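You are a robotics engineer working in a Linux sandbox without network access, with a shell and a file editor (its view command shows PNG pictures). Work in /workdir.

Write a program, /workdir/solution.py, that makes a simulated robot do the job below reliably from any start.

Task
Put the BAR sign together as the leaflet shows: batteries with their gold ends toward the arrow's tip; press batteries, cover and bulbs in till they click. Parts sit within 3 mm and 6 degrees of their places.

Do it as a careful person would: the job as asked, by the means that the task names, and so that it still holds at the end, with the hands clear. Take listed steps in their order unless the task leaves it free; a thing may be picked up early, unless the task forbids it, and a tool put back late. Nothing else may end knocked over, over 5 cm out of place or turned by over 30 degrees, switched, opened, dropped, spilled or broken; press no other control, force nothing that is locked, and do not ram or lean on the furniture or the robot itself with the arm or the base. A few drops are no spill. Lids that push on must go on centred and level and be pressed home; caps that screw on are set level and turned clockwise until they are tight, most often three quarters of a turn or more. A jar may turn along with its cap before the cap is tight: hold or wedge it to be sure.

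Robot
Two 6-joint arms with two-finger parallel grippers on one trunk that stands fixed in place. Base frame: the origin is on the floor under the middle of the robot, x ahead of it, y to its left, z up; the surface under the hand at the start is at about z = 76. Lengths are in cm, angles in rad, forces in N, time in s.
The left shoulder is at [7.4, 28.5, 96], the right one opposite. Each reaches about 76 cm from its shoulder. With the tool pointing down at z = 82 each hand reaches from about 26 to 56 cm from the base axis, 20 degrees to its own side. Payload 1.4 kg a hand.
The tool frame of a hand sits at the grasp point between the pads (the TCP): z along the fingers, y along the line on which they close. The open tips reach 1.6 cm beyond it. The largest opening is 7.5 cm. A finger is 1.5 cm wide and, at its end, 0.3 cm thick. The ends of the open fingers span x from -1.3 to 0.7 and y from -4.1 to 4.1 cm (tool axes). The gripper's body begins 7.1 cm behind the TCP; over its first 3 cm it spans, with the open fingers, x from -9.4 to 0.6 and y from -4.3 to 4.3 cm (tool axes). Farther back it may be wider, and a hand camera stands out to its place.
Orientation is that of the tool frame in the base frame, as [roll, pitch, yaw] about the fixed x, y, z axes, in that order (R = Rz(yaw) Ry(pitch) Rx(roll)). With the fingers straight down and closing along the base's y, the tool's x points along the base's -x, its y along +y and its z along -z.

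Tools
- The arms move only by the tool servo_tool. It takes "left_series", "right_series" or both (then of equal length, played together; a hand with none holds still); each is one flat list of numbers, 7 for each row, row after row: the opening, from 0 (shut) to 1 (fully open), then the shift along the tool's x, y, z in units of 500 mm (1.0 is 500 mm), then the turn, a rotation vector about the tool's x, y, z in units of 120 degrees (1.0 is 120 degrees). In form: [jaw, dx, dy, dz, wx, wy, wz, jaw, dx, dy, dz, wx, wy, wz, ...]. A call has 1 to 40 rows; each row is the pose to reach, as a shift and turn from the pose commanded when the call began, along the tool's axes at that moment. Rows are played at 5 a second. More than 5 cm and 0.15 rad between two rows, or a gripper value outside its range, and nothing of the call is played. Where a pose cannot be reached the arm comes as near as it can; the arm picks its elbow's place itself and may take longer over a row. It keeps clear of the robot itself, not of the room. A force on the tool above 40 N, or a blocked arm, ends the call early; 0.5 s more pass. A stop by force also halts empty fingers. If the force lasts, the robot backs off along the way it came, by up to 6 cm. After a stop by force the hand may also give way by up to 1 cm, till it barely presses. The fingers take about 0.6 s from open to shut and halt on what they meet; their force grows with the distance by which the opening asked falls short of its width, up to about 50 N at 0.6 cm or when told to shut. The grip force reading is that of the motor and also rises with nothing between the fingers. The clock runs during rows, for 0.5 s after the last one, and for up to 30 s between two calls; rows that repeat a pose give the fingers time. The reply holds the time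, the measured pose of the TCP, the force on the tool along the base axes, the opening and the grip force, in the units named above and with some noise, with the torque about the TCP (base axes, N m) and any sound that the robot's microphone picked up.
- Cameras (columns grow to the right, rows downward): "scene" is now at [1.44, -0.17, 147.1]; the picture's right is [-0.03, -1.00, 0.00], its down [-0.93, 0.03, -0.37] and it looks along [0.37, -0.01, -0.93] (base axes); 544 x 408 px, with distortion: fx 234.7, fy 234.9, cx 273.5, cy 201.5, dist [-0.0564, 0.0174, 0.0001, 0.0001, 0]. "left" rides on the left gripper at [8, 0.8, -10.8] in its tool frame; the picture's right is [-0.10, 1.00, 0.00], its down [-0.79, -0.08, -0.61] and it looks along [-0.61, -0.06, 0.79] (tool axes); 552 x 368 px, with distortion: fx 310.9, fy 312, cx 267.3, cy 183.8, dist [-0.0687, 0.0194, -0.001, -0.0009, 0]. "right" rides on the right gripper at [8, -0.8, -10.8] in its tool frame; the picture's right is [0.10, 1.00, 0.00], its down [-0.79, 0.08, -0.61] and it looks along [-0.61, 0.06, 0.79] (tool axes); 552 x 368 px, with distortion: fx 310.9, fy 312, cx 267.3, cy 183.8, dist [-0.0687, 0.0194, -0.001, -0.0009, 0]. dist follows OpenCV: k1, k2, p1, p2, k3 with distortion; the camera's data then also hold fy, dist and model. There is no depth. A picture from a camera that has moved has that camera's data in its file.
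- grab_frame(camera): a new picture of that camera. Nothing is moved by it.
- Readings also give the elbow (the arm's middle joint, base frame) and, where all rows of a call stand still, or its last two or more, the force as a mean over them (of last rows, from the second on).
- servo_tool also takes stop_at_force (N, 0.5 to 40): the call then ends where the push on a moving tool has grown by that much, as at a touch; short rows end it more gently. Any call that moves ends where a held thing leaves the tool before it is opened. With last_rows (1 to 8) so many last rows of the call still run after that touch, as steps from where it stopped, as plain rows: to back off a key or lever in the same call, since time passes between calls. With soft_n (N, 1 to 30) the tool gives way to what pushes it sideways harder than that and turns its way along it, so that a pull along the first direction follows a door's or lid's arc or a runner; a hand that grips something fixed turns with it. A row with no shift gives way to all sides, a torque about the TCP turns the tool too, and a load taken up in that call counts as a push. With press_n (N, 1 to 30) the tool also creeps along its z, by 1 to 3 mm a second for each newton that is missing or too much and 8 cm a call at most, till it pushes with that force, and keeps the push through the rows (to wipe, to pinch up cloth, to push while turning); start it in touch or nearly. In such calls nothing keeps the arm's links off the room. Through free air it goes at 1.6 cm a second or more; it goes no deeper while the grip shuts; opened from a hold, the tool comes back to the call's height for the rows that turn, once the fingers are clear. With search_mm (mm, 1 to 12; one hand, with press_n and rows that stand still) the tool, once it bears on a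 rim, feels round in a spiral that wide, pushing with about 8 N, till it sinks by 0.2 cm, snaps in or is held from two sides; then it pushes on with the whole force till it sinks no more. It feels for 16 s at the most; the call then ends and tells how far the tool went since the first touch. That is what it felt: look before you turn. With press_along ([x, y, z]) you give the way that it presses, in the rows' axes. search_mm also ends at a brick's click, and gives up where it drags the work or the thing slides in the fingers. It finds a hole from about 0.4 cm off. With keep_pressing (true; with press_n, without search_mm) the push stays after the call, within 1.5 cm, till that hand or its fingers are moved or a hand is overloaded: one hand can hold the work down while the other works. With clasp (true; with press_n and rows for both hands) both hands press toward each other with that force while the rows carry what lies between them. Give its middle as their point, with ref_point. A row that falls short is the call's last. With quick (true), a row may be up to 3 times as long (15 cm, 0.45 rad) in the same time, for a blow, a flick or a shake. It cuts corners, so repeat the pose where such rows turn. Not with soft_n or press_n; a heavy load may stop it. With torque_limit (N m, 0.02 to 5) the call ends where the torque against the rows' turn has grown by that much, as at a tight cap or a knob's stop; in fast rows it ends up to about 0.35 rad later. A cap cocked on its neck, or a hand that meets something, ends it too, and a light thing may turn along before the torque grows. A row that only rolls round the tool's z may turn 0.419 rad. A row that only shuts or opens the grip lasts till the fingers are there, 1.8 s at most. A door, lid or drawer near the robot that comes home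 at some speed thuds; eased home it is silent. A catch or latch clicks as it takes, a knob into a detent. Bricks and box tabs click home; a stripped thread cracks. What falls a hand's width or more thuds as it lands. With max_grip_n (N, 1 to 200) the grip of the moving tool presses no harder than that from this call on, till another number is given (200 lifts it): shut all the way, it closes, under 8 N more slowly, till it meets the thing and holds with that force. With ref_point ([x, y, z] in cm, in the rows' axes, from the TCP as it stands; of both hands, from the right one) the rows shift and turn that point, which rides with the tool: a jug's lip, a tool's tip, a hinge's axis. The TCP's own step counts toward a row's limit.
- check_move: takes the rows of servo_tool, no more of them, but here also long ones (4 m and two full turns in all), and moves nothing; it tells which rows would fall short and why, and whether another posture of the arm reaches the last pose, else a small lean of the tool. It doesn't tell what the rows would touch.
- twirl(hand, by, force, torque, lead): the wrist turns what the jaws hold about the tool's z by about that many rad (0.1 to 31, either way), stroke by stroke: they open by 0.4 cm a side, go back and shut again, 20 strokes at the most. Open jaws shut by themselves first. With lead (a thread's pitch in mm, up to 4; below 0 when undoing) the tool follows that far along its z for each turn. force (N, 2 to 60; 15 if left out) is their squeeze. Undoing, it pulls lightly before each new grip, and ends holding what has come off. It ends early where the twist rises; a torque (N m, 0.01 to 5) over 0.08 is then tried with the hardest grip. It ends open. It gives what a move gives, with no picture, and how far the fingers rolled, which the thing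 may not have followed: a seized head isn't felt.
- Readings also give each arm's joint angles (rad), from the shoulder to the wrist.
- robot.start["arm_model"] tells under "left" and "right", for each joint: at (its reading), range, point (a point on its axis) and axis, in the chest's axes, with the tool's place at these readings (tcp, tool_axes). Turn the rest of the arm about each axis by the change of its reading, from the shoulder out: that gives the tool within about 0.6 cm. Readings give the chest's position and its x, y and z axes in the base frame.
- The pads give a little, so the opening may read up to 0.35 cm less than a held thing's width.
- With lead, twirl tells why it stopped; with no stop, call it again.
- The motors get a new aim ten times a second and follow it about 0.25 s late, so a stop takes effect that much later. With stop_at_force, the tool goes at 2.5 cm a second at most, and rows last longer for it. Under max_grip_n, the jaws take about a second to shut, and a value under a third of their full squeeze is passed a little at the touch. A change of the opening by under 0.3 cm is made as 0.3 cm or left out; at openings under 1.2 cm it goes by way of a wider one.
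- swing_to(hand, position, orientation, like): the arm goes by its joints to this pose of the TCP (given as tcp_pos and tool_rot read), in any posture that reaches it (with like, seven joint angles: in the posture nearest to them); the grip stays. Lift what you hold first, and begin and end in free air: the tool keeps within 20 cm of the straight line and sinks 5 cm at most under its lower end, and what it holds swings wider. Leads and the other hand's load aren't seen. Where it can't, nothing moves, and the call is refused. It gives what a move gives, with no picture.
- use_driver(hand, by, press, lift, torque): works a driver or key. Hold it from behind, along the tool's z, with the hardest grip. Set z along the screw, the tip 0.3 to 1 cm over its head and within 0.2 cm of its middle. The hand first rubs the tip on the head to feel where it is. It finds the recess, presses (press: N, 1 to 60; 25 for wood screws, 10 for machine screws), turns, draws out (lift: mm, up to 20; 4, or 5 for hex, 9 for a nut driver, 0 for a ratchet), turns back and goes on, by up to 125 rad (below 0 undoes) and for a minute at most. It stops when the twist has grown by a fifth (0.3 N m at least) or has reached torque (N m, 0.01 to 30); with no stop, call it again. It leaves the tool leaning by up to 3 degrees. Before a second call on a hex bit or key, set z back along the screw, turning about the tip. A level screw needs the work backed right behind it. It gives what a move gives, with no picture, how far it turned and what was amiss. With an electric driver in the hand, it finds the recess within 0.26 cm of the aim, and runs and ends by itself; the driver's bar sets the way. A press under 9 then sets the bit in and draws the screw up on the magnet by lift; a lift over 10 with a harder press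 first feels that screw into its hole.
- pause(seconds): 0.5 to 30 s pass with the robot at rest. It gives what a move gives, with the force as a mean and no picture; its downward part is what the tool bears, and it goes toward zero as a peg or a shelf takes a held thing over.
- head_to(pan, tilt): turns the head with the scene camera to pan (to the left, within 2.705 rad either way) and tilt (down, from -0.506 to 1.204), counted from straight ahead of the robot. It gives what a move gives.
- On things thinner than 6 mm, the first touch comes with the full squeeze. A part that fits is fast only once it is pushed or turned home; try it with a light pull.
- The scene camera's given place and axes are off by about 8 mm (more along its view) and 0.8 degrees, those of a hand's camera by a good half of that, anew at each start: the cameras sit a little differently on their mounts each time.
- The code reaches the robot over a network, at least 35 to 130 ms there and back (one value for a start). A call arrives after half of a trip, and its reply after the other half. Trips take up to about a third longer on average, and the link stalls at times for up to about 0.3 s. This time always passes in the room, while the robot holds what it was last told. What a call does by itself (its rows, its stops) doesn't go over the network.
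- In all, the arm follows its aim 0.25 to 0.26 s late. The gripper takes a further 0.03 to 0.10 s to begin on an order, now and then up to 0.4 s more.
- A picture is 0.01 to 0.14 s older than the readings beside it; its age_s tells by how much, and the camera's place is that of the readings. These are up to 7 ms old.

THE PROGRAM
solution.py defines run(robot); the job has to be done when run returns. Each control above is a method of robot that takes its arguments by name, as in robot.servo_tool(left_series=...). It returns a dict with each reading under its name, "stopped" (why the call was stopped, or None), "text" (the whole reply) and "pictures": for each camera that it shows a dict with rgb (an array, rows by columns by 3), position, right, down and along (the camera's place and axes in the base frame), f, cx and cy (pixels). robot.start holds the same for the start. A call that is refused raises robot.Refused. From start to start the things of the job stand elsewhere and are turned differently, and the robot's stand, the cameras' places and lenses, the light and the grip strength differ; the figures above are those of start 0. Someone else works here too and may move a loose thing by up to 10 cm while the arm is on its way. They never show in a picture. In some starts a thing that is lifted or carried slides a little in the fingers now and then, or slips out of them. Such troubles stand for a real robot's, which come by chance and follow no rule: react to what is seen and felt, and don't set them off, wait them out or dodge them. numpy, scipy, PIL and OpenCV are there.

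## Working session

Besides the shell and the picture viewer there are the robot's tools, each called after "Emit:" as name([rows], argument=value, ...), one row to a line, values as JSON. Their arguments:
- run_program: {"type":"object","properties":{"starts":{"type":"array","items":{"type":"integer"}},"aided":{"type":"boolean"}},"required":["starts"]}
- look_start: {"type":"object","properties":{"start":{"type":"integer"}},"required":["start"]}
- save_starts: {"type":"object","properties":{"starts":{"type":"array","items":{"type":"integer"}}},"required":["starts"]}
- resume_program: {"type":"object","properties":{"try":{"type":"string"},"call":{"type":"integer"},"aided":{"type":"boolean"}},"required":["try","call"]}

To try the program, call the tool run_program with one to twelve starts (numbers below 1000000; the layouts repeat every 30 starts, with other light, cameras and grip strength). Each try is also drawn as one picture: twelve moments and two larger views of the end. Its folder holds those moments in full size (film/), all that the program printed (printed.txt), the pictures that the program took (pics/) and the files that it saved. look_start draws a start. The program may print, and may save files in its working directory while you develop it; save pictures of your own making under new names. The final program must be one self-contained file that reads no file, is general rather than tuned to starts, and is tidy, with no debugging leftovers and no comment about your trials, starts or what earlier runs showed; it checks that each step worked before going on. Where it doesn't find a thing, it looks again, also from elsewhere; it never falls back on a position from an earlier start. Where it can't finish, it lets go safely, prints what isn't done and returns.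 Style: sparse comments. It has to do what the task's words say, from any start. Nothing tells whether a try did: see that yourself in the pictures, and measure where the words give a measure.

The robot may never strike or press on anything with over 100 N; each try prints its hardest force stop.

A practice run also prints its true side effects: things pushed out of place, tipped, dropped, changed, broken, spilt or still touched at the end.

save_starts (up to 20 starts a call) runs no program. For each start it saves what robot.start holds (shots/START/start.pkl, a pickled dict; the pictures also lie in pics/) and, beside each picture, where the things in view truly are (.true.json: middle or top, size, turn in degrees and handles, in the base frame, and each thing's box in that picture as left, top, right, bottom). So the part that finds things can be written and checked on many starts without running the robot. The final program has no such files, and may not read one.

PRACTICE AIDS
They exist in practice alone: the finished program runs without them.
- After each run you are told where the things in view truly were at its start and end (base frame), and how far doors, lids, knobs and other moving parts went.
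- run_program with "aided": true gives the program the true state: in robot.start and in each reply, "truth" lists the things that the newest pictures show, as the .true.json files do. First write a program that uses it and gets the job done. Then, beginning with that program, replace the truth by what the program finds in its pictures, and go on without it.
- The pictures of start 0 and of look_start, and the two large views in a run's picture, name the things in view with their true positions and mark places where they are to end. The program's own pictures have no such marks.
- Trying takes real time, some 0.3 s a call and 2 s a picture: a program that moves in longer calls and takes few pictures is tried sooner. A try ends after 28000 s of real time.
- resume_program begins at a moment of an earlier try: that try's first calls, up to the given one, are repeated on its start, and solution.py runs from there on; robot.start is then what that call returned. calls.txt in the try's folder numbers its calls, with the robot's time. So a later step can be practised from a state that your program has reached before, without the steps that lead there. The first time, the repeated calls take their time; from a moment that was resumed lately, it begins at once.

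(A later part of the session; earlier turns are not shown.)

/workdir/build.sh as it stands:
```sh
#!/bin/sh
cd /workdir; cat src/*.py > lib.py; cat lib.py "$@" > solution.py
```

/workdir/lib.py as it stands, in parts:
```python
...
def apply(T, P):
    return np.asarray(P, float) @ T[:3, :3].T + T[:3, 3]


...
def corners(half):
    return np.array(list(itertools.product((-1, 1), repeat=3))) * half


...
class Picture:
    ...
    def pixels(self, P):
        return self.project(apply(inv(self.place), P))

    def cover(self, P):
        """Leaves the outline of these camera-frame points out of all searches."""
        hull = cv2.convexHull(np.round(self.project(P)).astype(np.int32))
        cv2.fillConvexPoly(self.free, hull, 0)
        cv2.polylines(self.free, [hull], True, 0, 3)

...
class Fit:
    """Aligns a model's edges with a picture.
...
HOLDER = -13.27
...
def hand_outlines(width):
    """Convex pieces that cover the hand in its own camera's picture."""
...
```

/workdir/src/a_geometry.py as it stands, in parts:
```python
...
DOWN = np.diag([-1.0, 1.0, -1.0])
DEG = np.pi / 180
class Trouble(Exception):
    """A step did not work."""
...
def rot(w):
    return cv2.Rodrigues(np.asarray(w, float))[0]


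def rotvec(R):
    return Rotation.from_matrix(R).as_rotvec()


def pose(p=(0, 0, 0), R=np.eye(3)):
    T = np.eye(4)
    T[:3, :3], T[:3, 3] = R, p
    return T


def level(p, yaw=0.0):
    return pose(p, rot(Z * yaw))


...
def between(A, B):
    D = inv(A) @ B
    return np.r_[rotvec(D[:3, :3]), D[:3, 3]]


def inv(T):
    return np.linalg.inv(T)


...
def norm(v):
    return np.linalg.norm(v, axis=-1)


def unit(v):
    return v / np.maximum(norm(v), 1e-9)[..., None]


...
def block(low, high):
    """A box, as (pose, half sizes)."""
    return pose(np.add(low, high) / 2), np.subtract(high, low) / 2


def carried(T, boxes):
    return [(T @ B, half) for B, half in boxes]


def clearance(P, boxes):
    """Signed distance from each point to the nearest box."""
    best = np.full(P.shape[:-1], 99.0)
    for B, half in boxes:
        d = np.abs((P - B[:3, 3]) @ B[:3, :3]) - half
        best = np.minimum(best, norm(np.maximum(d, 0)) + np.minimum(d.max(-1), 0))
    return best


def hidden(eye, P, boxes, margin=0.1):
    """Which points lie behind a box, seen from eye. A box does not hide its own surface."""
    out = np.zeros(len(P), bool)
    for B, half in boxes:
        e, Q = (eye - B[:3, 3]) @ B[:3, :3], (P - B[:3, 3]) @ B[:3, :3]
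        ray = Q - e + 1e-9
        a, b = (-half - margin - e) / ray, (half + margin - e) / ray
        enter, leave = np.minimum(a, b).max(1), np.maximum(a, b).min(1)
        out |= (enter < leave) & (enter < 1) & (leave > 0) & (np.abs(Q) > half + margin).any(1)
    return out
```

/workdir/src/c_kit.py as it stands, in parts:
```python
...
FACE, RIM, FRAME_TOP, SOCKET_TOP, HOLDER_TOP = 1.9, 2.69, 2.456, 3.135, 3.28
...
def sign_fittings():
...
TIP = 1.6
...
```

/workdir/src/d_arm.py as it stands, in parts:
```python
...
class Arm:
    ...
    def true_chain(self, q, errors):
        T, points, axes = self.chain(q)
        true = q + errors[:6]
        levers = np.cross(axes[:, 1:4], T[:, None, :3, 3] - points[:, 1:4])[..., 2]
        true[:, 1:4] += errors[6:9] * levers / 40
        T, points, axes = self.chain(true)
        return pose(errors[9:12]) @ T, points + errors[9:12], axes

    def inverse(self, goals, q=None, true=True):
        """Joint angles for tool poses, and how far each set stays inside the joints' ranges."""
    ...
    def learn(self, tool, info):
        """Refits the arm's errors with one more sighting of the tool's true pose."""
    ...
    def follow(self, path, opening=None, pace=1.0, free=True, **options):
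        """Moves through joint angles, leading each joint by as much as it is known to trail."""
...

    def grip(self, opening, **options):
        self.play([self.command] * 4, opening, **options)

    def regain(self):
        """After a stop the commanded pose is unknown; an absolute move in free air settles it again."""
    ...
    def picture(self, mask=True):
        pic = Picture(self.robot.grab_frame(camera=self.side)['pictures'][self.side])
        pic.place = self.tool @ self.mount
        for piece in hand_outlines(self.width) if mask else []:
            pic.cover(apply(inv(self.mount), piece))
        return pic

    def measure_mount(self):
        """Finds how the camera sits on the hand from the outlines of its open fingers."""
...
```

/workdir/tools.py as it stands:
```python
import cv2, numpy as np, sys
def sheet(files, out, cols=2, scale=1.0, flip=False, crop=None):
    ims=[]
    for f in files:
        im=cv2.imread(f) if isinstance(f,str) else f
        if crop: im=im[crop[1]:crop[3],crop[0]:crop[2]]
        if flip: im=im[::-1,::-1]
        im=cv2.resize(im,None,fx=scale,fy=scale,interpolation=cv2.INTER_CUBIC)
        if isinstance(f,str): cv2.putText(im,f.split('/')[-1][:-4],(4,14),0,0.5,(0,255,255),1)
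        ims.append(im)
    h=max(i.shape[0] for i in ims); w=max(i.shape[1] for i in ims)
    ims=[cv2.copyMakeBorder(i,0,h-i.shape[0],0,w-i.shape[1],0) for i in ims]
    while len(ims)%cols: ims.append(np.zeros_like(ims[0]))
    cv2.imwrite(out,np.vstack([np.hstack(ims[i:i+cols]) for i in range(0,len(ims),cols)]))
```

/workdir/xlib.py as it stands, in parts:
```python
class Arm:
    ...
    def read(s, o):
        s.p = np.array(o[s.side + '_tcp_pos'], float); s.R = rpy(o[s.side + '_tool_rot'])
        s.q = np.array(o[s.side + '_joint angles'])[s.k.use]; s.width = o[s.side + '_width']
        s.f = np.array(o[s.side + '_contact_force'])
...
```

```bash
cd /workdir && python3 -c "
from tools import *
sheet(['runs/004_start0/pics/%s.png'%n for n in ['008_left','015_left','024_left','034_left','048_right','055_right']],'v/a.png',cols=2,scale=1.4,flip=True)
"; cat runs/004_start0/printed.txt | head -50; tail -30 runs/004_start0/calls.txt
```

```text
left hand would fall short: row 2 (row 2: joint 4 at its end (1 is at the shoulder); short by 44.1 cm and 0.0 rad; no clear posture reaches the last pose from here)
left [70.  8. 90.] err [-0.21 -0.02  0.12] [-0.16  0.55 -0.01] F [-5.1  1.6 -0.8] w 7.5 ['stopped=None', 't=3.8']
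left [72.  0. 88.] err [-0.01  0.23  0.  ] [-0.06  0.47  0.67] F [-5.7  1.9  0.5] w 7.5 ['stopped=None', 't=5.3']
left [71. 14. 87.] err [-0.04 -0.08 -0.48] [ 0.2   0.56 -0.19] F [ 4.8 -1.8  0. ] w 7.5 ['stopped=None', 't=7.3']
left [70. 12. 96.] err [ 0.12  0.22 -0.58] [0.11 0.6  0.53] F [ 8.3 -2.1  0. ] w 7.5 ['stopped=None', 't=8.9']
left [52. 28. 86.] err [ 0.16 -0.02  0.06] [ 0.32 -0.31  0.03] F [-6.3  0.5 -1. ] w 7.5 ['stopped=None', 't=11.9']
left [56. 28. 85.] err [-0.07 -0.05 -0.28] [-0.19  0.4   0.13] F [ 3.1 -1.3  0.8] w 7.5 ['stopped=None', 't=13.3']
left [53. 28. 84.] err [0.01 0.04 0.19] [ 0.18 -0.34  0.36] F [-11.4   0.6  -0.9] w 7.5 ['stopped=None', 't=15.9']
left [53. 28. 84.] err [-0.03 -0.13  0.09] [-0.09  0.03 -0.3 ] F [ 2.3 -0.7  0.2] w 7.5 ['stopped=None', 't=19.9']
left [52. 18. 86.] err [-0.08  0.28 -0.4 ] [0.31 0.71 0.39] F [ 4.  -0.3 -0.3] w 7.5 ['stopped=None', 't=22.5']
left [52. 12. 86.] err [-0.11  0.15 -0.14] [0.28 0.52 0.85] F [-3.1  1.3  0. ] w 7.5 ['stopped=None', 't=24.0']
left [52.  4. 86.] err [-0.03  0.1   0.13] [ 0.09  0.4  -0.11] F [-6.2  3.1 -0.2] w 7.5 ['stopped=None', 't=25.6']
left [56.  4. 85.] err [-0.12 -0.07 -0.36] [ 0.18  0.58 -0.06] F [ 3.6 -2.6 -0.2] w 7.5 ['stopped=None', 't=26.9']
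left [48. 15. 92.] err [-0.04  0.03 -0.43] [ 0.44  0.39 -0.29] F [-0.7 -0.2 -1.9] w 7.5 ['stopped=None', 't=29.0']
left [40. 15. 94.] err [ 0.3   0.18 -0.18] [ 0.31 -0.08  0.01] F [ 3.4 -1.2  1.2] w 7.5 ['stopped=None', 't=30.6']
left [48. 15. 88.] err [-0.12  0.12  0.12] [ 0.19 -0.03  0.58] F [-10.5   4.9  -1.8] w 7.5 ['stopped=None', 't=33.1']
left [48. 15. 88.] err [-0.01 -0.07 -0.21] [ 0.11  0.43 -0.51] F [-1.7  0.2 -0.7] w 7.5 ['stopped=None', 't=37.5']
left [38. 22. 82.] err [-0.03 -0.08  0.04] [0.21 0.29 0.32] F [ 5.4 -1.1  0.1] w 7.5 ['stopped=None', 't=39.9']
left [25. 45. 98.] err [ 0.14  0.11 -0.11] [0.38 0.17 0.32] F [ 1.6 -0.4 -0.4] w 7.5 ['stopped=None', 't=42.8']
right [ 40. -30.  96.] err [-0.25 -0.11  0.13] [0.21 0.   0.09] F [-3.  -1.  -1.2] w 7.5 ['stopped=None', 't=45.7']
right [ 58. -35.  88.] err [-0.19  0.11  0.1 ] [-0.03  0.42 -0.22] F [-4.   0.2 -0.1] w 7.5 ['stopped=None', 't=48.2']
right [ 64. -41.  84.] err [-0.23  0.12  0.11] [-0.22  0.53  0.03] F [-4.2  1.3  0.1] w 7.5 ['stopped=None', 't=49.8']
right [ 44.  -21.5  88. ] err [ 0.21 -0.01 -0.13] [ 0.21 -0.   -0.03] F [ 3.5  0.2 -0.4] w 7.5 ['stopped=None', 't=52.6']
right [ 43.9 -21.5  84. ] err [ 0.11 -0.02  0.37] [ 0.32 -0.34 -0.02] F [0.3 0.3 1. ] w 7.5 ['stopped=None', 't=54.1']
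17 20.0 s grab_frame
18 22.5 s servo_tool
19 22.6 s grab_frame
20 24.0 s servo_tool
21 24.1 s grab_frame
22 25.6 s servo_tool
23 25.7 s grab_frame
24 26.9 s servo_tool
25 27.2 s grab_frame
26 29.0 s servo_tool
27 29.1 s grab_frame
28 30.6 s servo_tool
29 30.7 s grab_frame
30 33.1 s servo_tool
31 33.2 s grab_frame
32 37.5 s servo_tool
33 37.6 s grab_frame
34 39.9 s servo_tool
35 40.0 s grab_frame
36 42.8 s servo_tool
37 45.7 s servo_tool
38 45.8 s grab_frame
39 48.2 s servo_tool
40 48.3 s grab_frame
41 49.8 s servo_tool
42 49.9 s grab_frame
43 52.6 s servo_tool
44 52.7 s grab_frame
45 54.1 s servo_tool
46 54.2 s grab_frame
```

View /workdir/v/a.png

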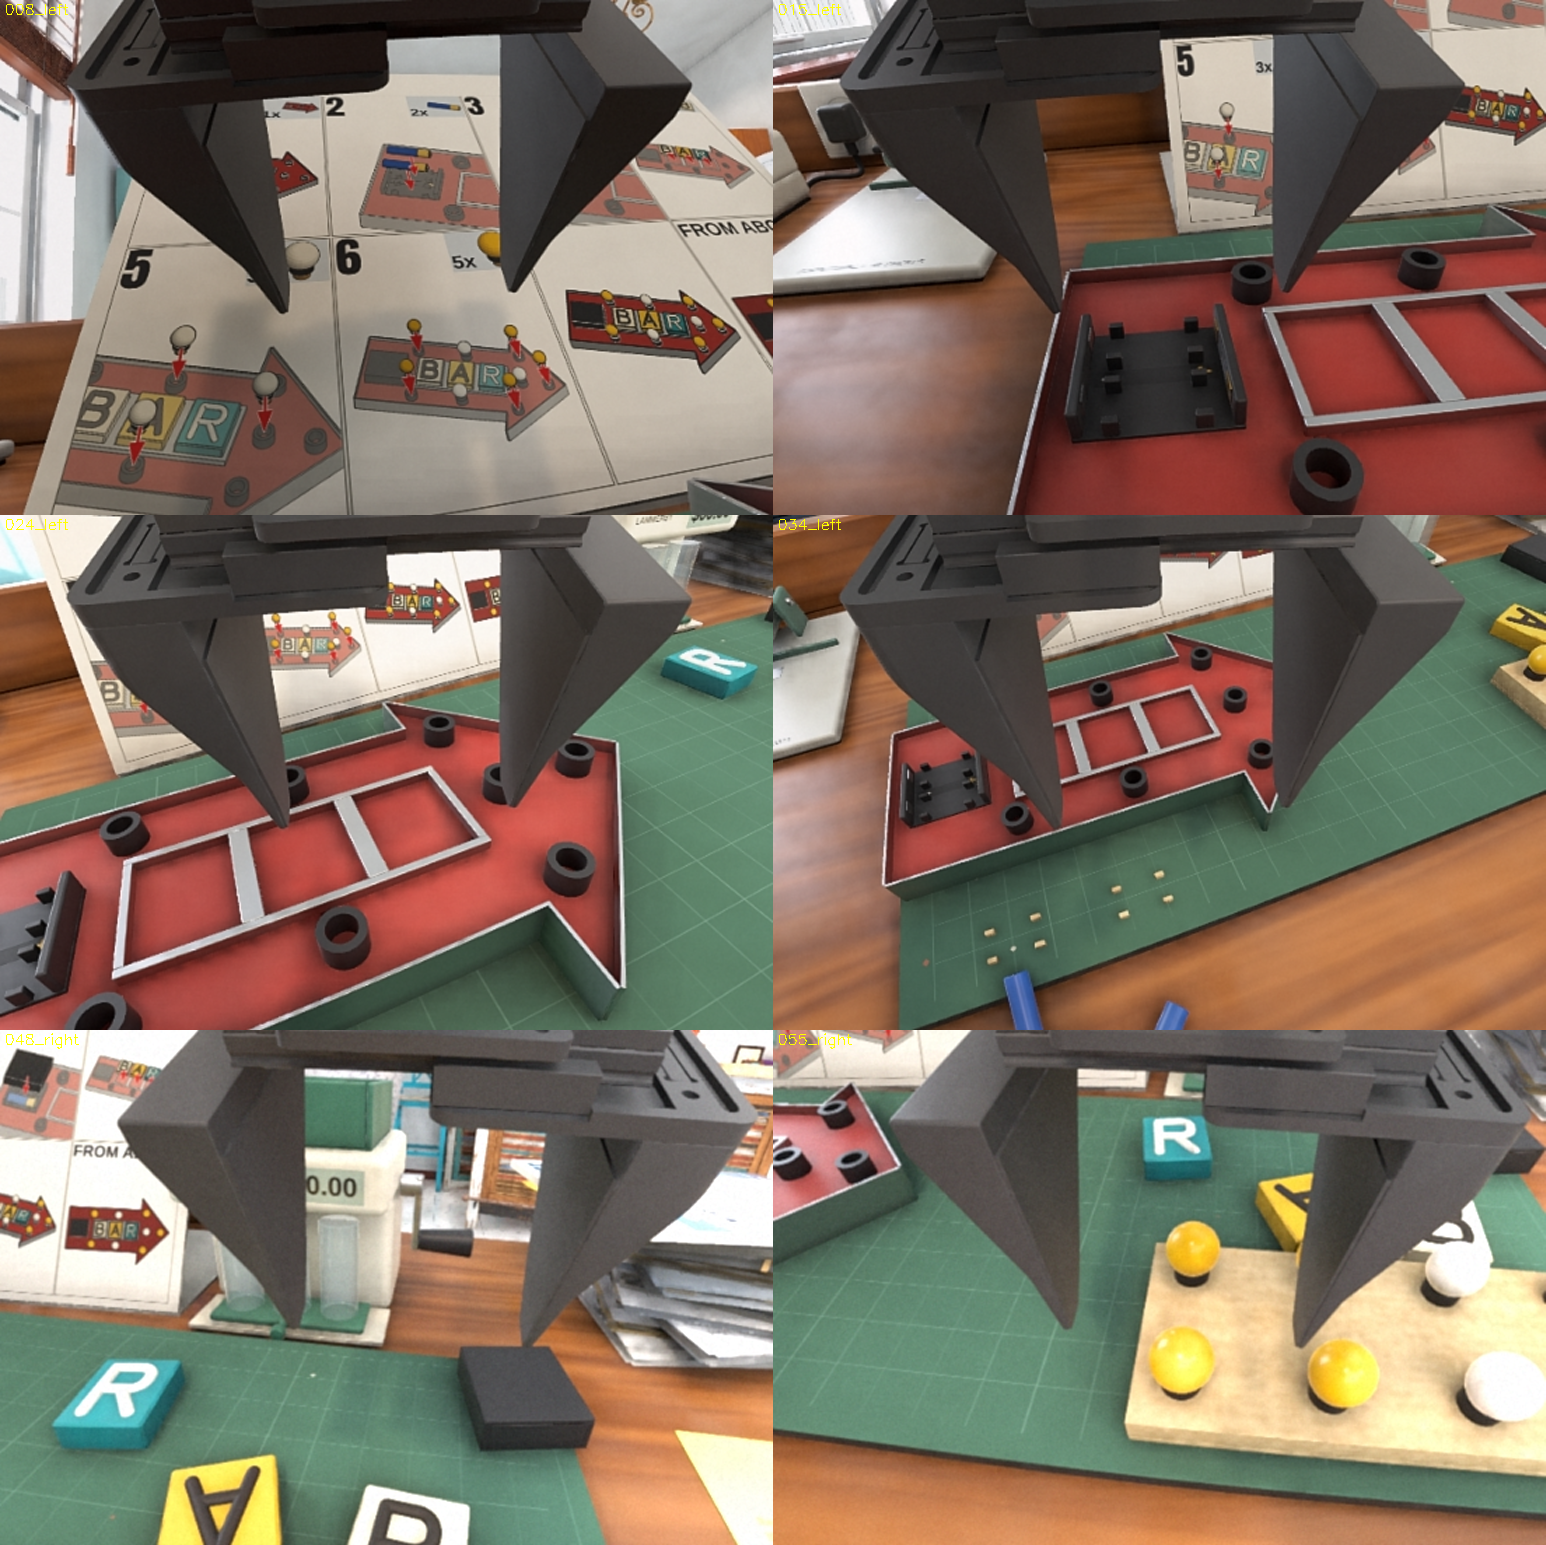

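```bash
cd /workdir && cat > truths.py <<'E'
import json,glob,numpy as np
def things(n):
    out=[]
    for f in sorted(glob.glob(f'shots/{n}/pics/*.true.json')):
        for t in json.load(open(f))['things']:
            if not any(o['name']==t['name'] and o.get('centre',o.get('top'))==t.get('centre',t.get('top')) for o in out): out.append(t)
    return out
if __name__=='__main__':
    names=set()
    for n in range(20):
        T=things(n); s=''
        for t in T:
            names.add(t['name'])
            c=t.get('centre')
            if 'tile' in t['name'] or 'cover' in t['name']:
                az=np.degrees(np.arctan2(c[1]+30,c[0]-6))
                s+=f" {t['name'][:5]}({c[0]:.0f},{c[1]:.0f}) r{np.hypot(c[0]-6,c[1]+30):.0f} a{(t['yaw']-az+45)%90-45:.0f} t{t['tilt']}"
            elif t['name']=='battery': s+=f" bat({c[0]:.0f},{c[1]:.0f},{c[2]}) y{t['yaw']:.0f} t{t['tilt']}"
            elif 'sign' in t['name']: s=f" SIGN{c}"+s
        print(n,s)
    print(names)
E
python3 truths.py; python3 -c "
from truths import *
for n in range(20):
  for t in things(n):
    if 'sign' in t['name']: print(t); break
" | head -3
```

```text
0  cream(55,-35) r50 a0 t0 yello(56,-28) r50 a19 t0 teal (62,-20) r57 a-2 t0 bat(35,19,76.7) y135 t0 bat(39,26,77.4) y-179 t19 batte(66,-41) r61 a20 t0
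1  cream(64,-19) r59 a-23 t0 yello(72,-14) r68 a-9 t0 teal (64,-33) r58 a19 t0 bat(43,15,76.7) y-28 t113 bat(46,31,77.9) y145 t0 batte(77,-34) r71 a-2 t16
2  SIGN[56.0, 14.9, 78.8] cream(57,-32) r51 a2 t0 yello(62,-24) r57 a-38 t0 teal (58,-42) r53 a-38 t0 bat(44,17,77.9) y-90 t0 bat(36,22,76.7) y91 t16 batte(70,-41) r65 a20 t0
3  cream(64,-24) r58 a-21 t0 yello(71,-24) r65 a-13 t0 teal (71,-31) r65 a10 t0 bat(42,19,76.7) y114 t0 bat(40,33,76.7) y-143 t0 batte(70,-39) r65 a20 t18
4  SIGN[56.0, 14.9, 78.8] cream(57,-20) r52 a13 t0 yello(58,-31) r52 a-1 t0 teal (58,-44) r53 a8 t0 bat(42,11,77.9) y-99 t0 bat(41,29,77.9) y-168 t0 batte(71,-40) r66 a-23 t16
5  SIGN[61.0, 9.9, 78.8] cream(71,-33) r65 a6 t0 yello(62,-28) r56 a-26 t0 teal (62,-45) r58 a15 t0 bat(49,12,77.9) y-90 t0 bat(43,18,76.7) y85 t0 batte(70,-50) r67 a13 t21
6  cream(57,-32) r51 a2 t0 yello(61,-23) r56 a28 t0 teal (55,-39) r50 a7 t0 bat(38,17,76.7) y159 t0 bat(38,30,76.7) y78 t0 batte(70,-42) r66 a-11 t16
7  SIGN[61.0, 9.9, 78.8] cream(71,-34) r65 a-15 t0 yello(66,-25) r61 a43 t0 teal (61,-37) r55 a-27 t0 bat(41,9,76.7) y140 t84 bat(43,20,76.7) y-58 t0 batte(71,-42) r66 a10 t0
8  cream(72,-26) r66 a-33 t0 yello(62,-30) r56 a9 t0 teal (65,-50) r62 a-45 t19 bat(43,12,77.3) y-154 t24 bat(40,22,76.7) y122 t0 batte(76,-44) r72 a7 t18
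9  SIGN[61.0, 9.9, 78.8] cream(61,-47) r58 a22 t0 yello(71,-31) r65 a1 t0 teal (64,-30) r58 a-4 t0 bat(42,11,76.7) y141 t0 bat(40,21,76.7) y145 t0 batte(70,-41) r65 a-45 t0
10  cream(61,-29) r55 a35 t0 yello(66,-17) r61 a-28 t0 teal (62,-36) r56 a12 t0 bat(40,13,76.7) y-39 t157 bat(42,38,76.7) y-158 t0 batte(70,-26) r64 a-23 t0
11  cream(61,-32) r55 a26 t0 yello(71,-17) r66 a-18 t0 teal (63,-40) r58 a-10 t17 bat(42,23,76.7) y-139 t118 bat(41,28,76.7) y50 t0 batte(70,-27) r64 a-20 t0
12  cream(61,-16) r57 a38 t0 yello(72,-15) r67 a-33 t0 teal (65,-39) r59 a12 t0 bat(46,21,77.9) y68 t0 bat(41,35,76.7) y-175 t0 batte(74,-36) r68 a-7 t0
13  cream(59,-20) r54 a31 t0 yello(67,-31) r61 a3 t0 teal (46,-45) r43 a20 t29 bat(42,12,77.9) y-108 t0 bat(38,28,76.7) y-129 t0 batte(65,-41) r60 a5 t0
14  cream(61,-34) r55 a24 t0 yello(60,-25) r55 a-30 t0 teal (56,-50) r54 a11 t22 bat(43,9,76.7) y-146 t70 bat(43,15,76.7) y47 t0 batte(71,-42) r66 a10 t0
15  cream(62,-14) r58 a-42 t0 yello(71,-20) r66 a29 t0 teal (63,-34) r57 a16 t0 bat(46,16,77.9) y-172 t0 bat(40,25,76.7) y94 t0 batte(72,-34) r66 a-29 t0
16  cream(63,-23) r57 a-7 t0 yello(65,-14) r61 a39 t0 teal (62,-31) r56 a-33 t0 bat(39,24,76.7) y162 t0 bat(41,30,76.7) y-100 t67 batte(74,-37) r69 a8 t14
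17  cream(57,-32) r51 a2 t0 yello(65,-26) r59 a-22 t0 teal (57,-20) r52 a33 t0 bat(37,17,76.7) y-13 t0 bat(34,20,76.7) y-29 t137 batte(63,-43) r59 a5 t0
18  cream(62,-38) r57 a-31 t0 yello(70,-19) r65 a-5 t0 teal (61,-20) r56 a43 t0 bat(42,19,76.7) y-138 t81 bat(37,37,76.7) y61 t47 batte(76,-33) r70 a34 t15
19  cream(62,-22) r56 a-32 t0 yello(71,-17) r66 a-30 t0 teal (62,-35) r56 a5 t0 bat(42,16,76.7) y-44 t0 bat(42,28,76.7) y-45 t0 batte(74,-33) r69 a7 t0
{'battery', 'blunt pencil', 'yellow letter tile', 'battery cover', 'arrow sign', 'teal letter tile', 'green project board', 'white globe bulb', 'yellow globe bulb', 'cream letter tile'}
{'name': 'arrow sign', 'centre': [56.0, 14.9, 78.8], 'size': [35.8, 21.8, 3.3], 'yaw': -90.0, 'tilt': 0, 'foot_top_z': [77.2, 80.5], 'box': [250, 173, 502, 278]}
{'name': 'arrow sign', 'centre': [56.0, 14.9, 78.8], 'size': [35.8, 21.8, 3.3], 'yaw': -90.0, 'tilt': 0, 'foot_top_z': [77.2, 80.5], 'box': [209, 193, 453, 300]}
{'name': 'arrow sign', 'centre': [61.0, 9.9, 78.8], 'size': [35.8, 21.8, 3.3], 'yaw': -90.0, 'tilt': 0, 'foot_top_z': [77.2, 80.5], 'box': [235, 205, 475, 300]}
```

```bash
cd /workdir && python3 - <<'E'
import re
s=open('src/a_geometry.py').read()
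old=s[s.index('def clearance'):s.index('def hidden')]
new='''def clearance(P, boxes, most=6.0):
    """Signed distance from each point to the nearest box, capped at most."""
    flat = P.reshape(-1, 3)
    best = np.full(len(flat), most)
    for B, half in boxes:
        near = np.arange(len(flat))
        for k, extent in list(enumerate(np.abs(B[:3, :3]) @ half + most))[::-1]:
            near = near[np.abs(flat[near, k] - B[k, 3]) < extent]
        d = np.abs((flat[near] - B[:3, 3]) @ B[:3, :3]) - half
        best[near] = np.minimum(best[near], norm(np.maximum(d, 0)) + np.minimum(d.max(-1), 0))
    return best.reshape(P.shape[:-1])


'''
open('src/a_geometry.py','w').write(s.replace(old,new))
s=open('src/c_kit.py').read()
s+='''def hand_points(width):
    """Balls (x, y, z, radius) that cover the fingers, the gripper's body and the camera."""
    balls = []
    for z in (TIP, 1.1, 0.5, -0.3, -1.3, -2.5, -3.7, -5, -6.3):
        back = np.interp(z, [-6.3, -1.4, 0.5, TIP], [-6.5, -2.65, -1.35, -0.32])
        thick = np.interp(z, [-6.3, -4.5, -1.4, 0.5, TIP], [2.9, 2.15, 0.8, 0.44, 0.26])
        for x in np.linspace(back, 0.74, 3 if z > 0 else 4):
            balls += [(x, s * (width / 2 + t), z, 0) for s in (-1, 1) for t in (0, thick)]
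    balls += itertools.product(np.linspace(-8.6, -0.2, 5), np.linspace(-3.5, 3.5, 4), [-7.9], [1.1])
    balls += itertools.product((-7.4, -1.4), (-2.5, 2.5), (-11, -15), [2.6])
    balls += [(8.3, 0, -11.2, 2.3), (9.6, 0, -13, 2.3), (4.5, 0, -12.5, 2.3)]
    return np.array(balls, float)


def hand_turn(azimuth, tilt, roll=0.0):
    """The tool's axes with its fingers leaning from straight down toward a compass direction."""
    return rot(Z * azimuth) @ rot(-Y * tilt) @ DOWN @ rot(Z * roll)


'''
open('src/c_kit.py','w').write(s)
s=open('src/d_arm.py').read()
s=s.replace('''    def grip(self''','''    def gaps(self, tools, boxes, width, load=()):
        """How clear of the boxes the hand and the points of its load stay at each pose."""
        balls = np.vstack([hand_points(width)] + [np.c_[P, np.zeros(len(P))] for P in load])
        P = balls[:, :3] @ tools[:, :3, :3].transpose(0, 2, 1) + tools[:, None, :3, 3]
        return (clearance(P, boxes) - balls[:, 3]).min(1)

    def travel(self, goal, boxes, load=(), opening=None):
        """Goes to a pose in free air, arching over whatever is in the way."""
        self.regain()
        self.local = np.eye(4)
        end, margin = self.inverse(goal[None])
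        if margin[0] < 0:
            raise Trouble('a pose is out of reach')
        tools = self.true_chain(np.linspace(self.q, end[0], 9), self.errors)[0]
        length = norm(np.diff(tools[:, :3, 3], axis=0)).sum() + 15 * norm(between(tools[0], goal)[:3])
        share = np.linspace(0, 1, int(length / 3) + 3)
        plain = self.q + np.outer(share, end[0] - self.q)
        tools = self.true_chain(plain, self.errors)[0]
        inward = unit((self.base - tools[:, :3, 3]) * (1, 1, 0))
        ramp = np.minimum(share, 1 - share) * length
        width = max(self.width, opening or 0)
        best = None
        for up, back in ((0, 0), (2, 0), (3, 3), (5, 1), (6, 6), (9, 3), (10, 10), (14, 8), (16, 16)):
            arch = tools.copy()
            arch[:, :3, 3] += (up * Z + back * inward) * np.tanh(1.2 * ramp / (up + 1))[:, None]
            path, margin = self.inverse(arch, plain)
            gaps = self.gaps(arch, boxes, width, load)
            needed = np.minimum(1.8, np.minimum(gaps[0] + 0.2 * share * length, gaps[-1] + 0.2 * (1 - share) * length))
            short = (needed - gaps).max()
            if margin[1:].min() >= 0 and (best is None or short < best[0]):
                best = short, path
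                if short < 0.05:
                    break
        if best is None or best[0] > 1.2:
            raise Trouble('no clear way')
        if not self.follow(best[1][1:], opening) and self.reply['stopped']:
            raise Trouble('the arm was stopped on its way')

    def grip(self''')
open('src/d_arm.py','w').write(s)
E
cat > dev.py <<'E'
import pickle, sys, os
np.set_printoptions(precision=2, suppress=True, linewidth=200)
class Spy:
    def __init__(s, robot, first=0):
        s.r, s.start, s.Refused, s.log, s.n, s.truth, s.loud = robot, robot.start, robot.Refused, [], first, [], True
    def __getattr__(s, name):
        f = getattr(s.r, name)
        def call(**kw):
            s.n += 1
            o = f(**kw)
            s.log.append((s.n, name, kw, o))
            if o.get('truth'): s.truth = o['truth']
            if s.loud and name != 'grab_frame':
                side = 'left' if 'left_series' in kw or kw.get('hand') == 'left' else 'right'
                extra = {k: v for k, v in o.items() if not k.startswith(('left', 'right', 'chest', 'head', 'text', 'truth', 'pictures')) and v is not None}
                print(s.n, name[:5], side[0], len(kw.get(side + '_series', [])) // 7, {k: v for k, v in kw.items() if 'series' not in k and k not in ('like', 'position', 'orientation', 'press_along')} or '', np.array(o[side + '_tcp_pos']), 'F', np.array(o[side + '_contact_force']), 'w', o[side + '_width'], o[side + '_gripper_force'], extra)
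            return o
        return call
    def dump(s): pickle.dump(s.log, open('log.pkl', 'wb'))
    def find(s, name, near=None):
        T = [t for t in s.truth if name in t['name'] and (name != 'battery' or t['name'] == name)]
        if near is not None: T.sort(key=lambda t: norm(np.array(t['centre']) - near))
        return T[0] if T else None
def brief(t): return None if t is None else (t['centre'], t['yaw'], t['tilt'], t['foot_top_z'])
def room(SIGN):
    b = SIGN @ level((20.6, -0.5, 0))
    return [block((20, -90, 60), (110, 90, 76)), (b @ pose((0, 0, -0.6)), np.array([38.5, 15, .6])), (b @ pose((0, 27, 15)), np.array([70, 10, 16.]))]
def sign_body(SIGN):
    return carried(SIGN, sign_fittings() + [block((-17.6, -7.08, 0), (7.7, 7.08, FACE)), block((-8.5, -3.14, 0), (7.7, 3.14, FRAME_TOP)), (level((8.5, 0, FACE / 2), np.pi / 4), np.array([6.5, 6.5, FACE / 2]))])
def sight(a, SIGN, learn=True):
    pic = a.picture()
    f = Fit(pic, SIGN, sign_edges, [.04] * 3 + [1.2] * 3, [25, 25, 20, 15, 10, 7, 4, 2, 2] if not a.sightings else [12, 8, 5, 3, 2], carried(SIGN, sign_fittings()), pivot=a.tool)
    tool = SIGN @ inv(f.pose) @ a.tool
    print('  sight', a.tool[:3, 3], f.count, round(f.share, 2), 'miss', tool[:3, 3] - a.tool[:3, 3], rotvec(tool[:3, :3] @ a.tool[:3, :3].T) / DEG, 'sd', f.spread[3:])
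    if f.share > .55 and f.count > 60:
        if learn: a.learn(inv(a.local) @ tool if 0 else tool, f.info)
        a.local = np.eye(4); a.local = tool @ inv(a.tool)
    pic.place = a.tool @ a.mount
    PICS.append((a.robot.n, a.side, a.tool, a.width, pic.place, a.robot.log[-1][3]))
    return pic
PICS = []
def shot(a):
    pic = a.picture()
    PICS.append((a.robot.n, a.side, a.tool, a.width, pic.place, a.robot.log[-1][3]))
    return pic
def save(name, obj):
    pickle.dump(obj, open(name + '.pkl', 'wb'))
def arm_state(a): return {k: v for k, v in a.__dict__.items() if k != 'robot'}
def arm_from(robot, state):
    a = Arm.__new__(Arm); a.__dict__.update(state); a.robot = robot; return a
def run(robot):
    spy = Spy(robot, FIRST)
    try: main(spy)
    finally: spy.dump(); save('pics', PICS)
FIRST = 0
E
cat > x.py <<'E'
def main(r):
    print(os.getcwd(), os.path.exists('/workdir/lib.py'))
    SIGN = level((56, 15.1, 77.2), -np.pi / 2)
    boxes = room(SIGN) + sign_body(SIGN)
    L, R = Arm(r, 'left'), Arm(r, 'right')
    print(L.measure_mount(), R.measure_mount())
    for p, az, t, roll in [((50, 15, 90), -10, 20, 0), ((52, 24, 86), 0, 25, 0), ((52, 6, 87), -20, 25, 0), ((53, 28.4, 84), 0, 15, 0), ((53, 28.4, 84), 0, 10, 90), ((53, 28.4, 84), 0, 10, -90), ((55, 28.4, 83), 0, 15, 45)]:
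        goal = pose(p, hand_turn(az * DEG, t * DEG, roll * DEG))
        L.travel(goal, boxes); print('  err', between(goal, L.tool)[:3] / DEG, L.tool[:3, 3] - p)
        sight(L, SIGN)
    goal = pose((34.9, 18.8, 82), hand_turn(-45 * DEG, 0))
    L.travel(goal, boxes); shot(L)
    print([brief(t) for t in r.truth if t['name'] == 'battery'])
    print(r.log[-2][3]['text'])
    save('arms', (r.n, arm_state(L), arm_state(R)))
E
./build.sh dev.py x.py
```

```text
(no output)
```

Emit:
run_program(starts=[0], aided=true)

```text
start 0: the program ran to its end; ended at 37 s after 19 calls; force stops 0; side effects: none; picture: runs/008_start0/film.png
truly, at the start (base frame, cm): cream letter tile middle [55.3, -35.4, 78.2], turned -96.0 degrees; yellow letter tile middle [55.9, -28.0, 78.2], turned 111.0 degrees; teal letter tile middle [62.1, -19.5, 78.2], turned -81.0 degrees; yellow globe bulb middle [43.9, -21.5, 79.9], turned -90.0 degrees; yellow globe bulb middle [49.7, -21.5, 79.9], turned -90.0 degrees; white globe bulb middle [43.9, -33.5, 79.9], turned -90.0 degrees; white globe bulb middle [49.7, -33.5, 79.9], turned -90.0 degrees; yellow globe bulb middle [49.7, -27.5, 79.9], turned -90.0 degrees; yellow globe bulb middle [49.7, -39.5, 79.9], turned -90.0 degrees; white globe bulb middle [43.9, -39.5, 79.9], turned -90.0 degrees; yellow globe bulb middle [43.9, -27.5, 79.9], turned -90.0 degrees; battery middle [34.9, 18.8, 76.7], turned 135.0 degrees; battery middle [38.9, 25.5, 77.4], turned -179.0 degrees; battery cover middle [66.0, -41.2, 78.2], turned 9.0 degrees; blunt pencil middle [42.5, -65.1, 76.4], turned -91.0 degrees; blunt pencil middle [44.7, -65.1, 76.4], turned -90.0 degrees
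truly, at the end (base frame, cm): cream letter tile middle [55.3, -35.4, 78.2], turned -96.0 degrees; yellow letter tile middle [55.9, -28.0, 78.2], turned 111.0 degrees; teal letter tile middle [62.1, -19.5, 78.2], turned -81.0 degrees; yellow globe bulb middle [43.9, -21.5, 79.9], turned -90.0 degrees; yellow globe bulb middle [49.7, -21.5, 79.9], turned -90.0 degrees; white globe bulb middle [43.9, -33.5, 79.9], turned -90.0 degrees; white globe bulb middle [49.7, -33.5, 79.9], turned -90.0 degrees; yellow globe bulb middle [49.7, -27.5, 79.9], turned -90.0 degrees; yellow globe bulb middle [49.7, -39.5, 79.9], turned -90.0 degrees; white globe bulb middle [43.9, -39.5, 79.9], turned -90.0 degrees; yellow globe bulb middle [43.9, -27.5, 79.9], turned -90.0 degrees; battery middle [34.9, 18.8, 76.7], turned 135.0 degrees; battery middle [38.9, 25.5, 77.4], turned -179.0 degrees; battery cover middle [66.0, -41.2, 78.2], turned 9.0 degrees; arrow sign middle [56.0, 14.9, 78.8], turned -90.0 degrees; green project board middle [55.5, -5.5, 77.5], turned -90.0 degrees
-0.16  0.16 -0.39] [-0.    0.14 -0.11]
  sight [50.   15.14 89.89] 449 0.96 miss [-0.05 -0.06 -0.07] [1.45 0.4  1.79] sd [0.01 0.01 0.01]
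5 servo l 7  [52.36 24.18 86.02] F [ 2.2 -1.2  0.2] w 7.5 0.1 {'t': 6.0}
  err [ 0.15 -0.23  0.13] [ 0.13  0.01 -0.09]
  sight [52.13 24.01 85.91] 386 0.95 miss [ 0.16 -0.08  0.01] [-0.19  0.15  0.08] sd [0.01 0.01 0.01]
7 servo l 10  [52.01  6.21 87.03] F [-7.9  3.5 -0.3] w 7.5 0.1 {'t': 9.0}
  err [-0.28  0.2  -0.45] [-0.06  0.24 -0.07]
  sight [51.94  6.24 86.93] 288 0.94 miss [-0.07 -0.19  0.04] [ 0.22 -0.14 -0.28] sd [0.01 0.01 0.02]
9 servo l 12  [52.97 28.72 84.16] F [ 7.7  0.2 -0.3] w 7.5 0.1 {'t': 12.3}
  err [0.04 0.14 0.17] [-0.08  0.01  0.12]
  sight [52.92 28.41 84.12] 306 0.94 miss [ 0.    0.1  -0.12] [-0.27  0.14  0.09] sd [0.01 0.01 0.01]
11 servo l 21  [53.21 28.56 84.09] F [-0.3  1.2  0.6] w 7.5 0.0 {'t': 17.3}
  err [-0.23  0.09 -0.06] [0.02 0.08 0.15]
  sight [53.02 28.48 84.15] 200 0.96 miss [ 0.01  0.06 -0.01] [0.08 0.05 0.25] sd [0.01 0.02 0.02]
13 servo l 40  [53.   28.38 84.17] F [-4.7 -1.3  0.2] w 7.5 0.0 {'t': 26.1}
14 servo l 1  [53.01 28.43 84.2 ] F [-0.6 -0.1  0.2] w 7.5 0.0 {'t': 27.0}
  err [-0.03 -0.13  0.  ] [ 0.06 -0.08 -0.01]
  sight [53.06 28.32 83.99] 148 0.97 miss [-0.   -0.04 -0.05] [ 0.1  -0.17  0.02] sd [0.01 0.01 0.02]
16 servo l 31  [55.23 28.6  82.95] F [1.9 0.6 0.5] w 7.5 0.1 {'t': 34.1}
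  err [-0.02  0.22 -0.17] [ 0.04  0.03 -0.05]
  sight [55.04 28.43 82.95] 215 0.93 miss [ 0.05  0.04 -0.04] [-0.08  0.08  0.2 ] sd [0.01 0.01 0.02]
18 servo l 12  [35.01 18.58 81.96] F [ 3.4 -1.9 -1.1] w 7.5 0.1 {'t': 37.3}
[([34.9, 18.8, 76.7], 135.0, 0, [76.0, 77.4]), ([38.9, 25.5, 77.4], -179.0, 19, [75.9, 78.9])]
t: 37.3
left_tcp_pos: [35.01, 18.58, 81.96]
left_tool_rot: [-3.117, 0.037, 2.332]
left_contact_force: [3.4, -1.9, -1.1]
left_ft_torque: [0.04, 0.06, -0.01]
left_width: 7.5
left_gripper_force: 0.1
left_joint angles: [0.41, 0.447, 0.0, 1.937, 0.733, 1.534, -0.398]
left_elbow: [18.31, 24.7, 119.79]
right_tcp_pos: [20.46, -51.52, 99.14]
right_tool_rot: [-3.131, -0.003, 3.14]
right_contact_force: [0.7, 0.0, 0.2]
right_ft_torque: [-0.01, 0.0, 0.0]
right_width: 7.5
right_gripper_force: 0.0
right_joint angles: [-0.846, 0.049, 0.0, 1.731, 1.356, 1.581, -0.843]
right_elbow: [8.19, -32.4, 122.39]
left joints allow a turn about the tool's z of: [1.571, -2.618]
chest position: [-0.01, -0.0, 96.01]
chest axes: [[1.0, 0.0, 0.0], [0.0, 1.0, 0.0], [0.0, 0.0, 1.0]]
head pan, tilt: [-0.028, 1.192]
```

```bash
cd /workdir && head -4 runs/008_start0/printed.txt; ls runs/008_start0 runs/008_start0/pics; python3 -c "
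from tools import *
sheet(['runs/008_start0/pics/%s.png'%n for n in ['010_left','012_left','015_left','017_left']],'v/a.png',cols=2,scale=2.2,flip=True,crop=(100,0,450,230))
"
```

```text
/workdir/runs/008_start0 True
True True
3 servo l 14  [50.03 15.26 89.86] F [-1.1 -0.1  0. ] w 7.5 0.0 {'t': 3.8}
  err [-0.16  0.16 -0.39] [-0.    0.14 -0.11]
runs/008_start0:
arms.pkl
calls.txt
film
film.png
log.pkl
pics
pics.pkl
printed.txt
solution.py

runs/008_start0/pics:
000_left.json
000_left.png
000_right.json
000_right.png
000_scene.json
000_scene.png
001_left.json
001_left.png
002_right.json
002_right.png
004_left.json
004_left.png
007_left.json
007_left.png
009_left.json
009_left.png
012_left.json
012_left.png
015_left.json
015_left.png
019_left.json
019_left.png
022_left.json
022_left.png
024_left.json
024_left.png[ WARN:0@0.007] global loadsave.cpp:275 findDecoder imread_('runs/008_start0/pics/010_left.png'): can't open/read file: check file path/integrity
Traceback (most recent call last):
  File "<string>", line 3, in <module>
    sheet(['runs/008_start0/pics/%s.png'%n for n in ['010_left','012_left','015_left','017_left']],'v/a.png',cols=2,scale=2.2,flip=True,crop=(100,0,450,230))
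    ~~~~~^^^^^^^^^^^^^^^^^^^^^^^^^^^^^^^^^^^^^^^^^^^^^^^^^^^^^^^^^^^^^^^^^^^^^^^^^^^^^^^^^^^^^^^^^^^^^^^^^^^^^^^^^^^^^^^^^^^^^^^^^^^^^^^^^^^^^^^^^^^^^^^^^^^^
  File "/workdir/tools.py", line 6, in sheet
    if crop: im=im[crop[1]:crop[3],crop[0]:crop[2]]
                ~~^^^^^^^^^^^^^^^^^^^^^^^^^^^^^^^^^
TypeError: 'NoneType' object is not subscriptable
```

View /workdir/v/a.png

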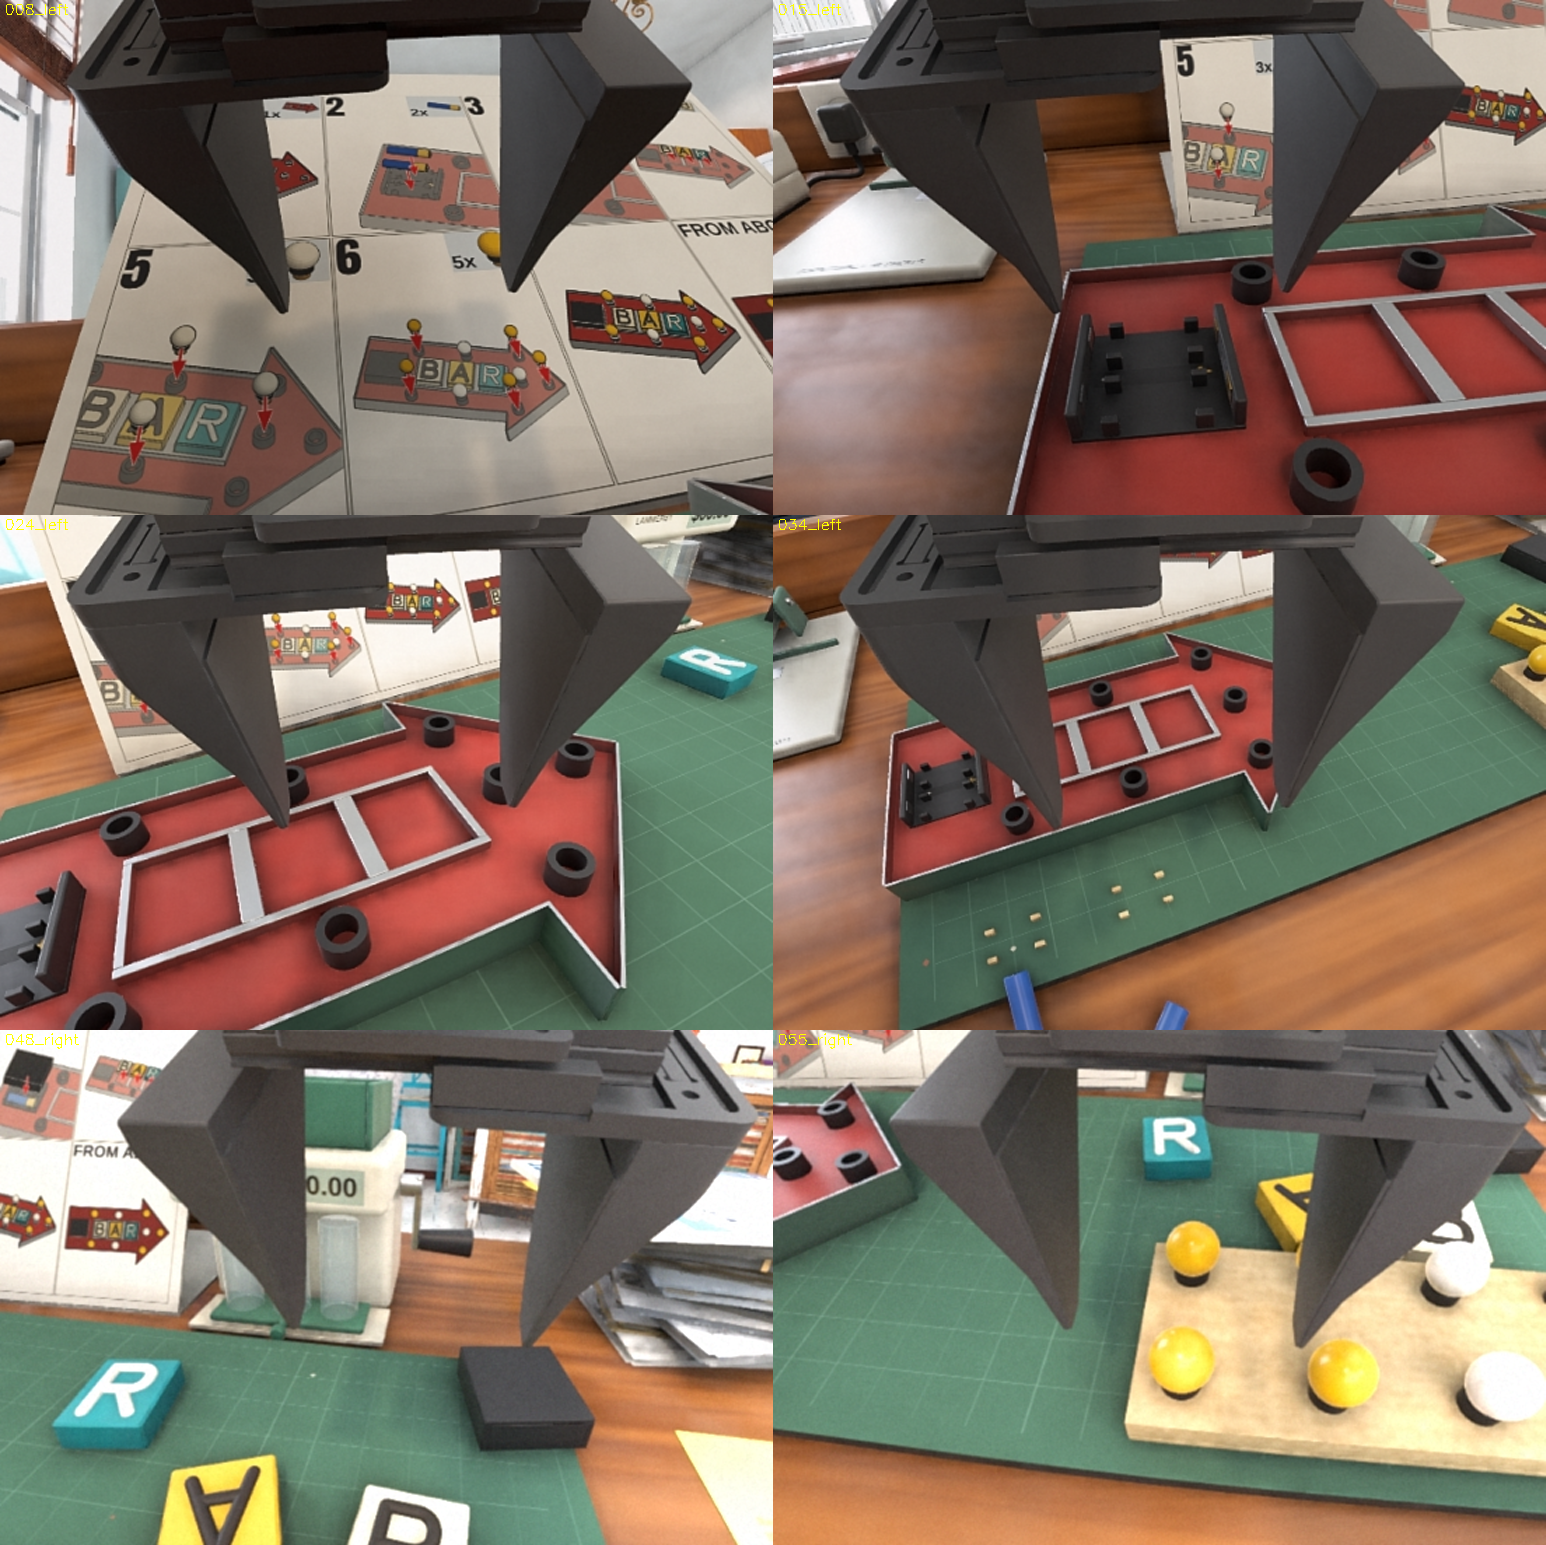

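```bash
cd /workdir && cat > view.py <<'E'
from lib import *
import pickle, glob
from tools import sheet
np.set_printoptions(precision=2, suppress=True, linewidth=200)
def rundir(n): return glob.glob(f'/workdir/runs/{n:03d}_*')[0]
def pics(n):
    out=[]
    for k,side,tool,width,place,o in pickle.load(open(rundir(n)+'/pics.pkl','rb')):
        p=Picture(o['pictures'][side]); p.place=place; p.n=k; p.tool=tool; p.width=width; p.raw=np.asarray(o['pictures'][side]['rgb']); p.truth=o.get('truth'); p.side=side
        if side!='scene':
            for piece in hand_outlines(width): p.cover(apply(inv(place)@tool,piece))
        out.append(p)
    return out
def zoom(p,P,half=70,size=700,dots=(),gamma=1.0,flip=True,label=''):
    c=p.pixels(np.array(P,float)) if len(P)==3 else np.array(P,float)
    k=size/(2*half)*(-1 if flip else 1)
    M=np.array([[k,0,size/2-k*c[0]],[0,k,size/2-k*c[1]]])
    im=cv2.warpAffine((255*(p.raw[...,::-1]/255.)**gamma).astype(np.uint8),M,(size,size),flags=cv2.INTER_CUBIC)
    for D,col in dots:
        D=np.array(D,float)
        if not len(D): continue
        for u in (p.pixels(D) if D.shape[1]==3 else D)@M[:,:2].T+M[:,2]:
            if np.abs(u).max()<5000: cv2.circle(im,tuple(int(a) for a in np.round(u*4)),5,col,-1,cv2.LINE_AA,2)
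    cv2.putText(im,f'{p.n} {label}',(4,16),0,.6,(0,255,255),1)
    return im
def boxdots(boxes,step=.1):
    out=[]
    for B,h in boxes:
        C=corners(h)
        for i in range(8):
            for j in (1,2,4):
                if not i&j: out+=list(apply(B,np.linspace(C[i],C[i|j],int(norm(C[i]-C[i|j])/step)+2)))
    return np.array(out)
def edgedots(T,edges): return apply(T,np.vstack([e[1] for e in edges]))
S0=level((56,15.1,77.2),-np.pi/2)
E
python3 -c "
from view import *
P=pics(8)
H=apply(S0,(HOLDER,0,2.5))
sheet([zoom(p,H,85,750,gamma=.6) for p in P[3:7]],'v/a.png')
"
```

```text
(no output)
```

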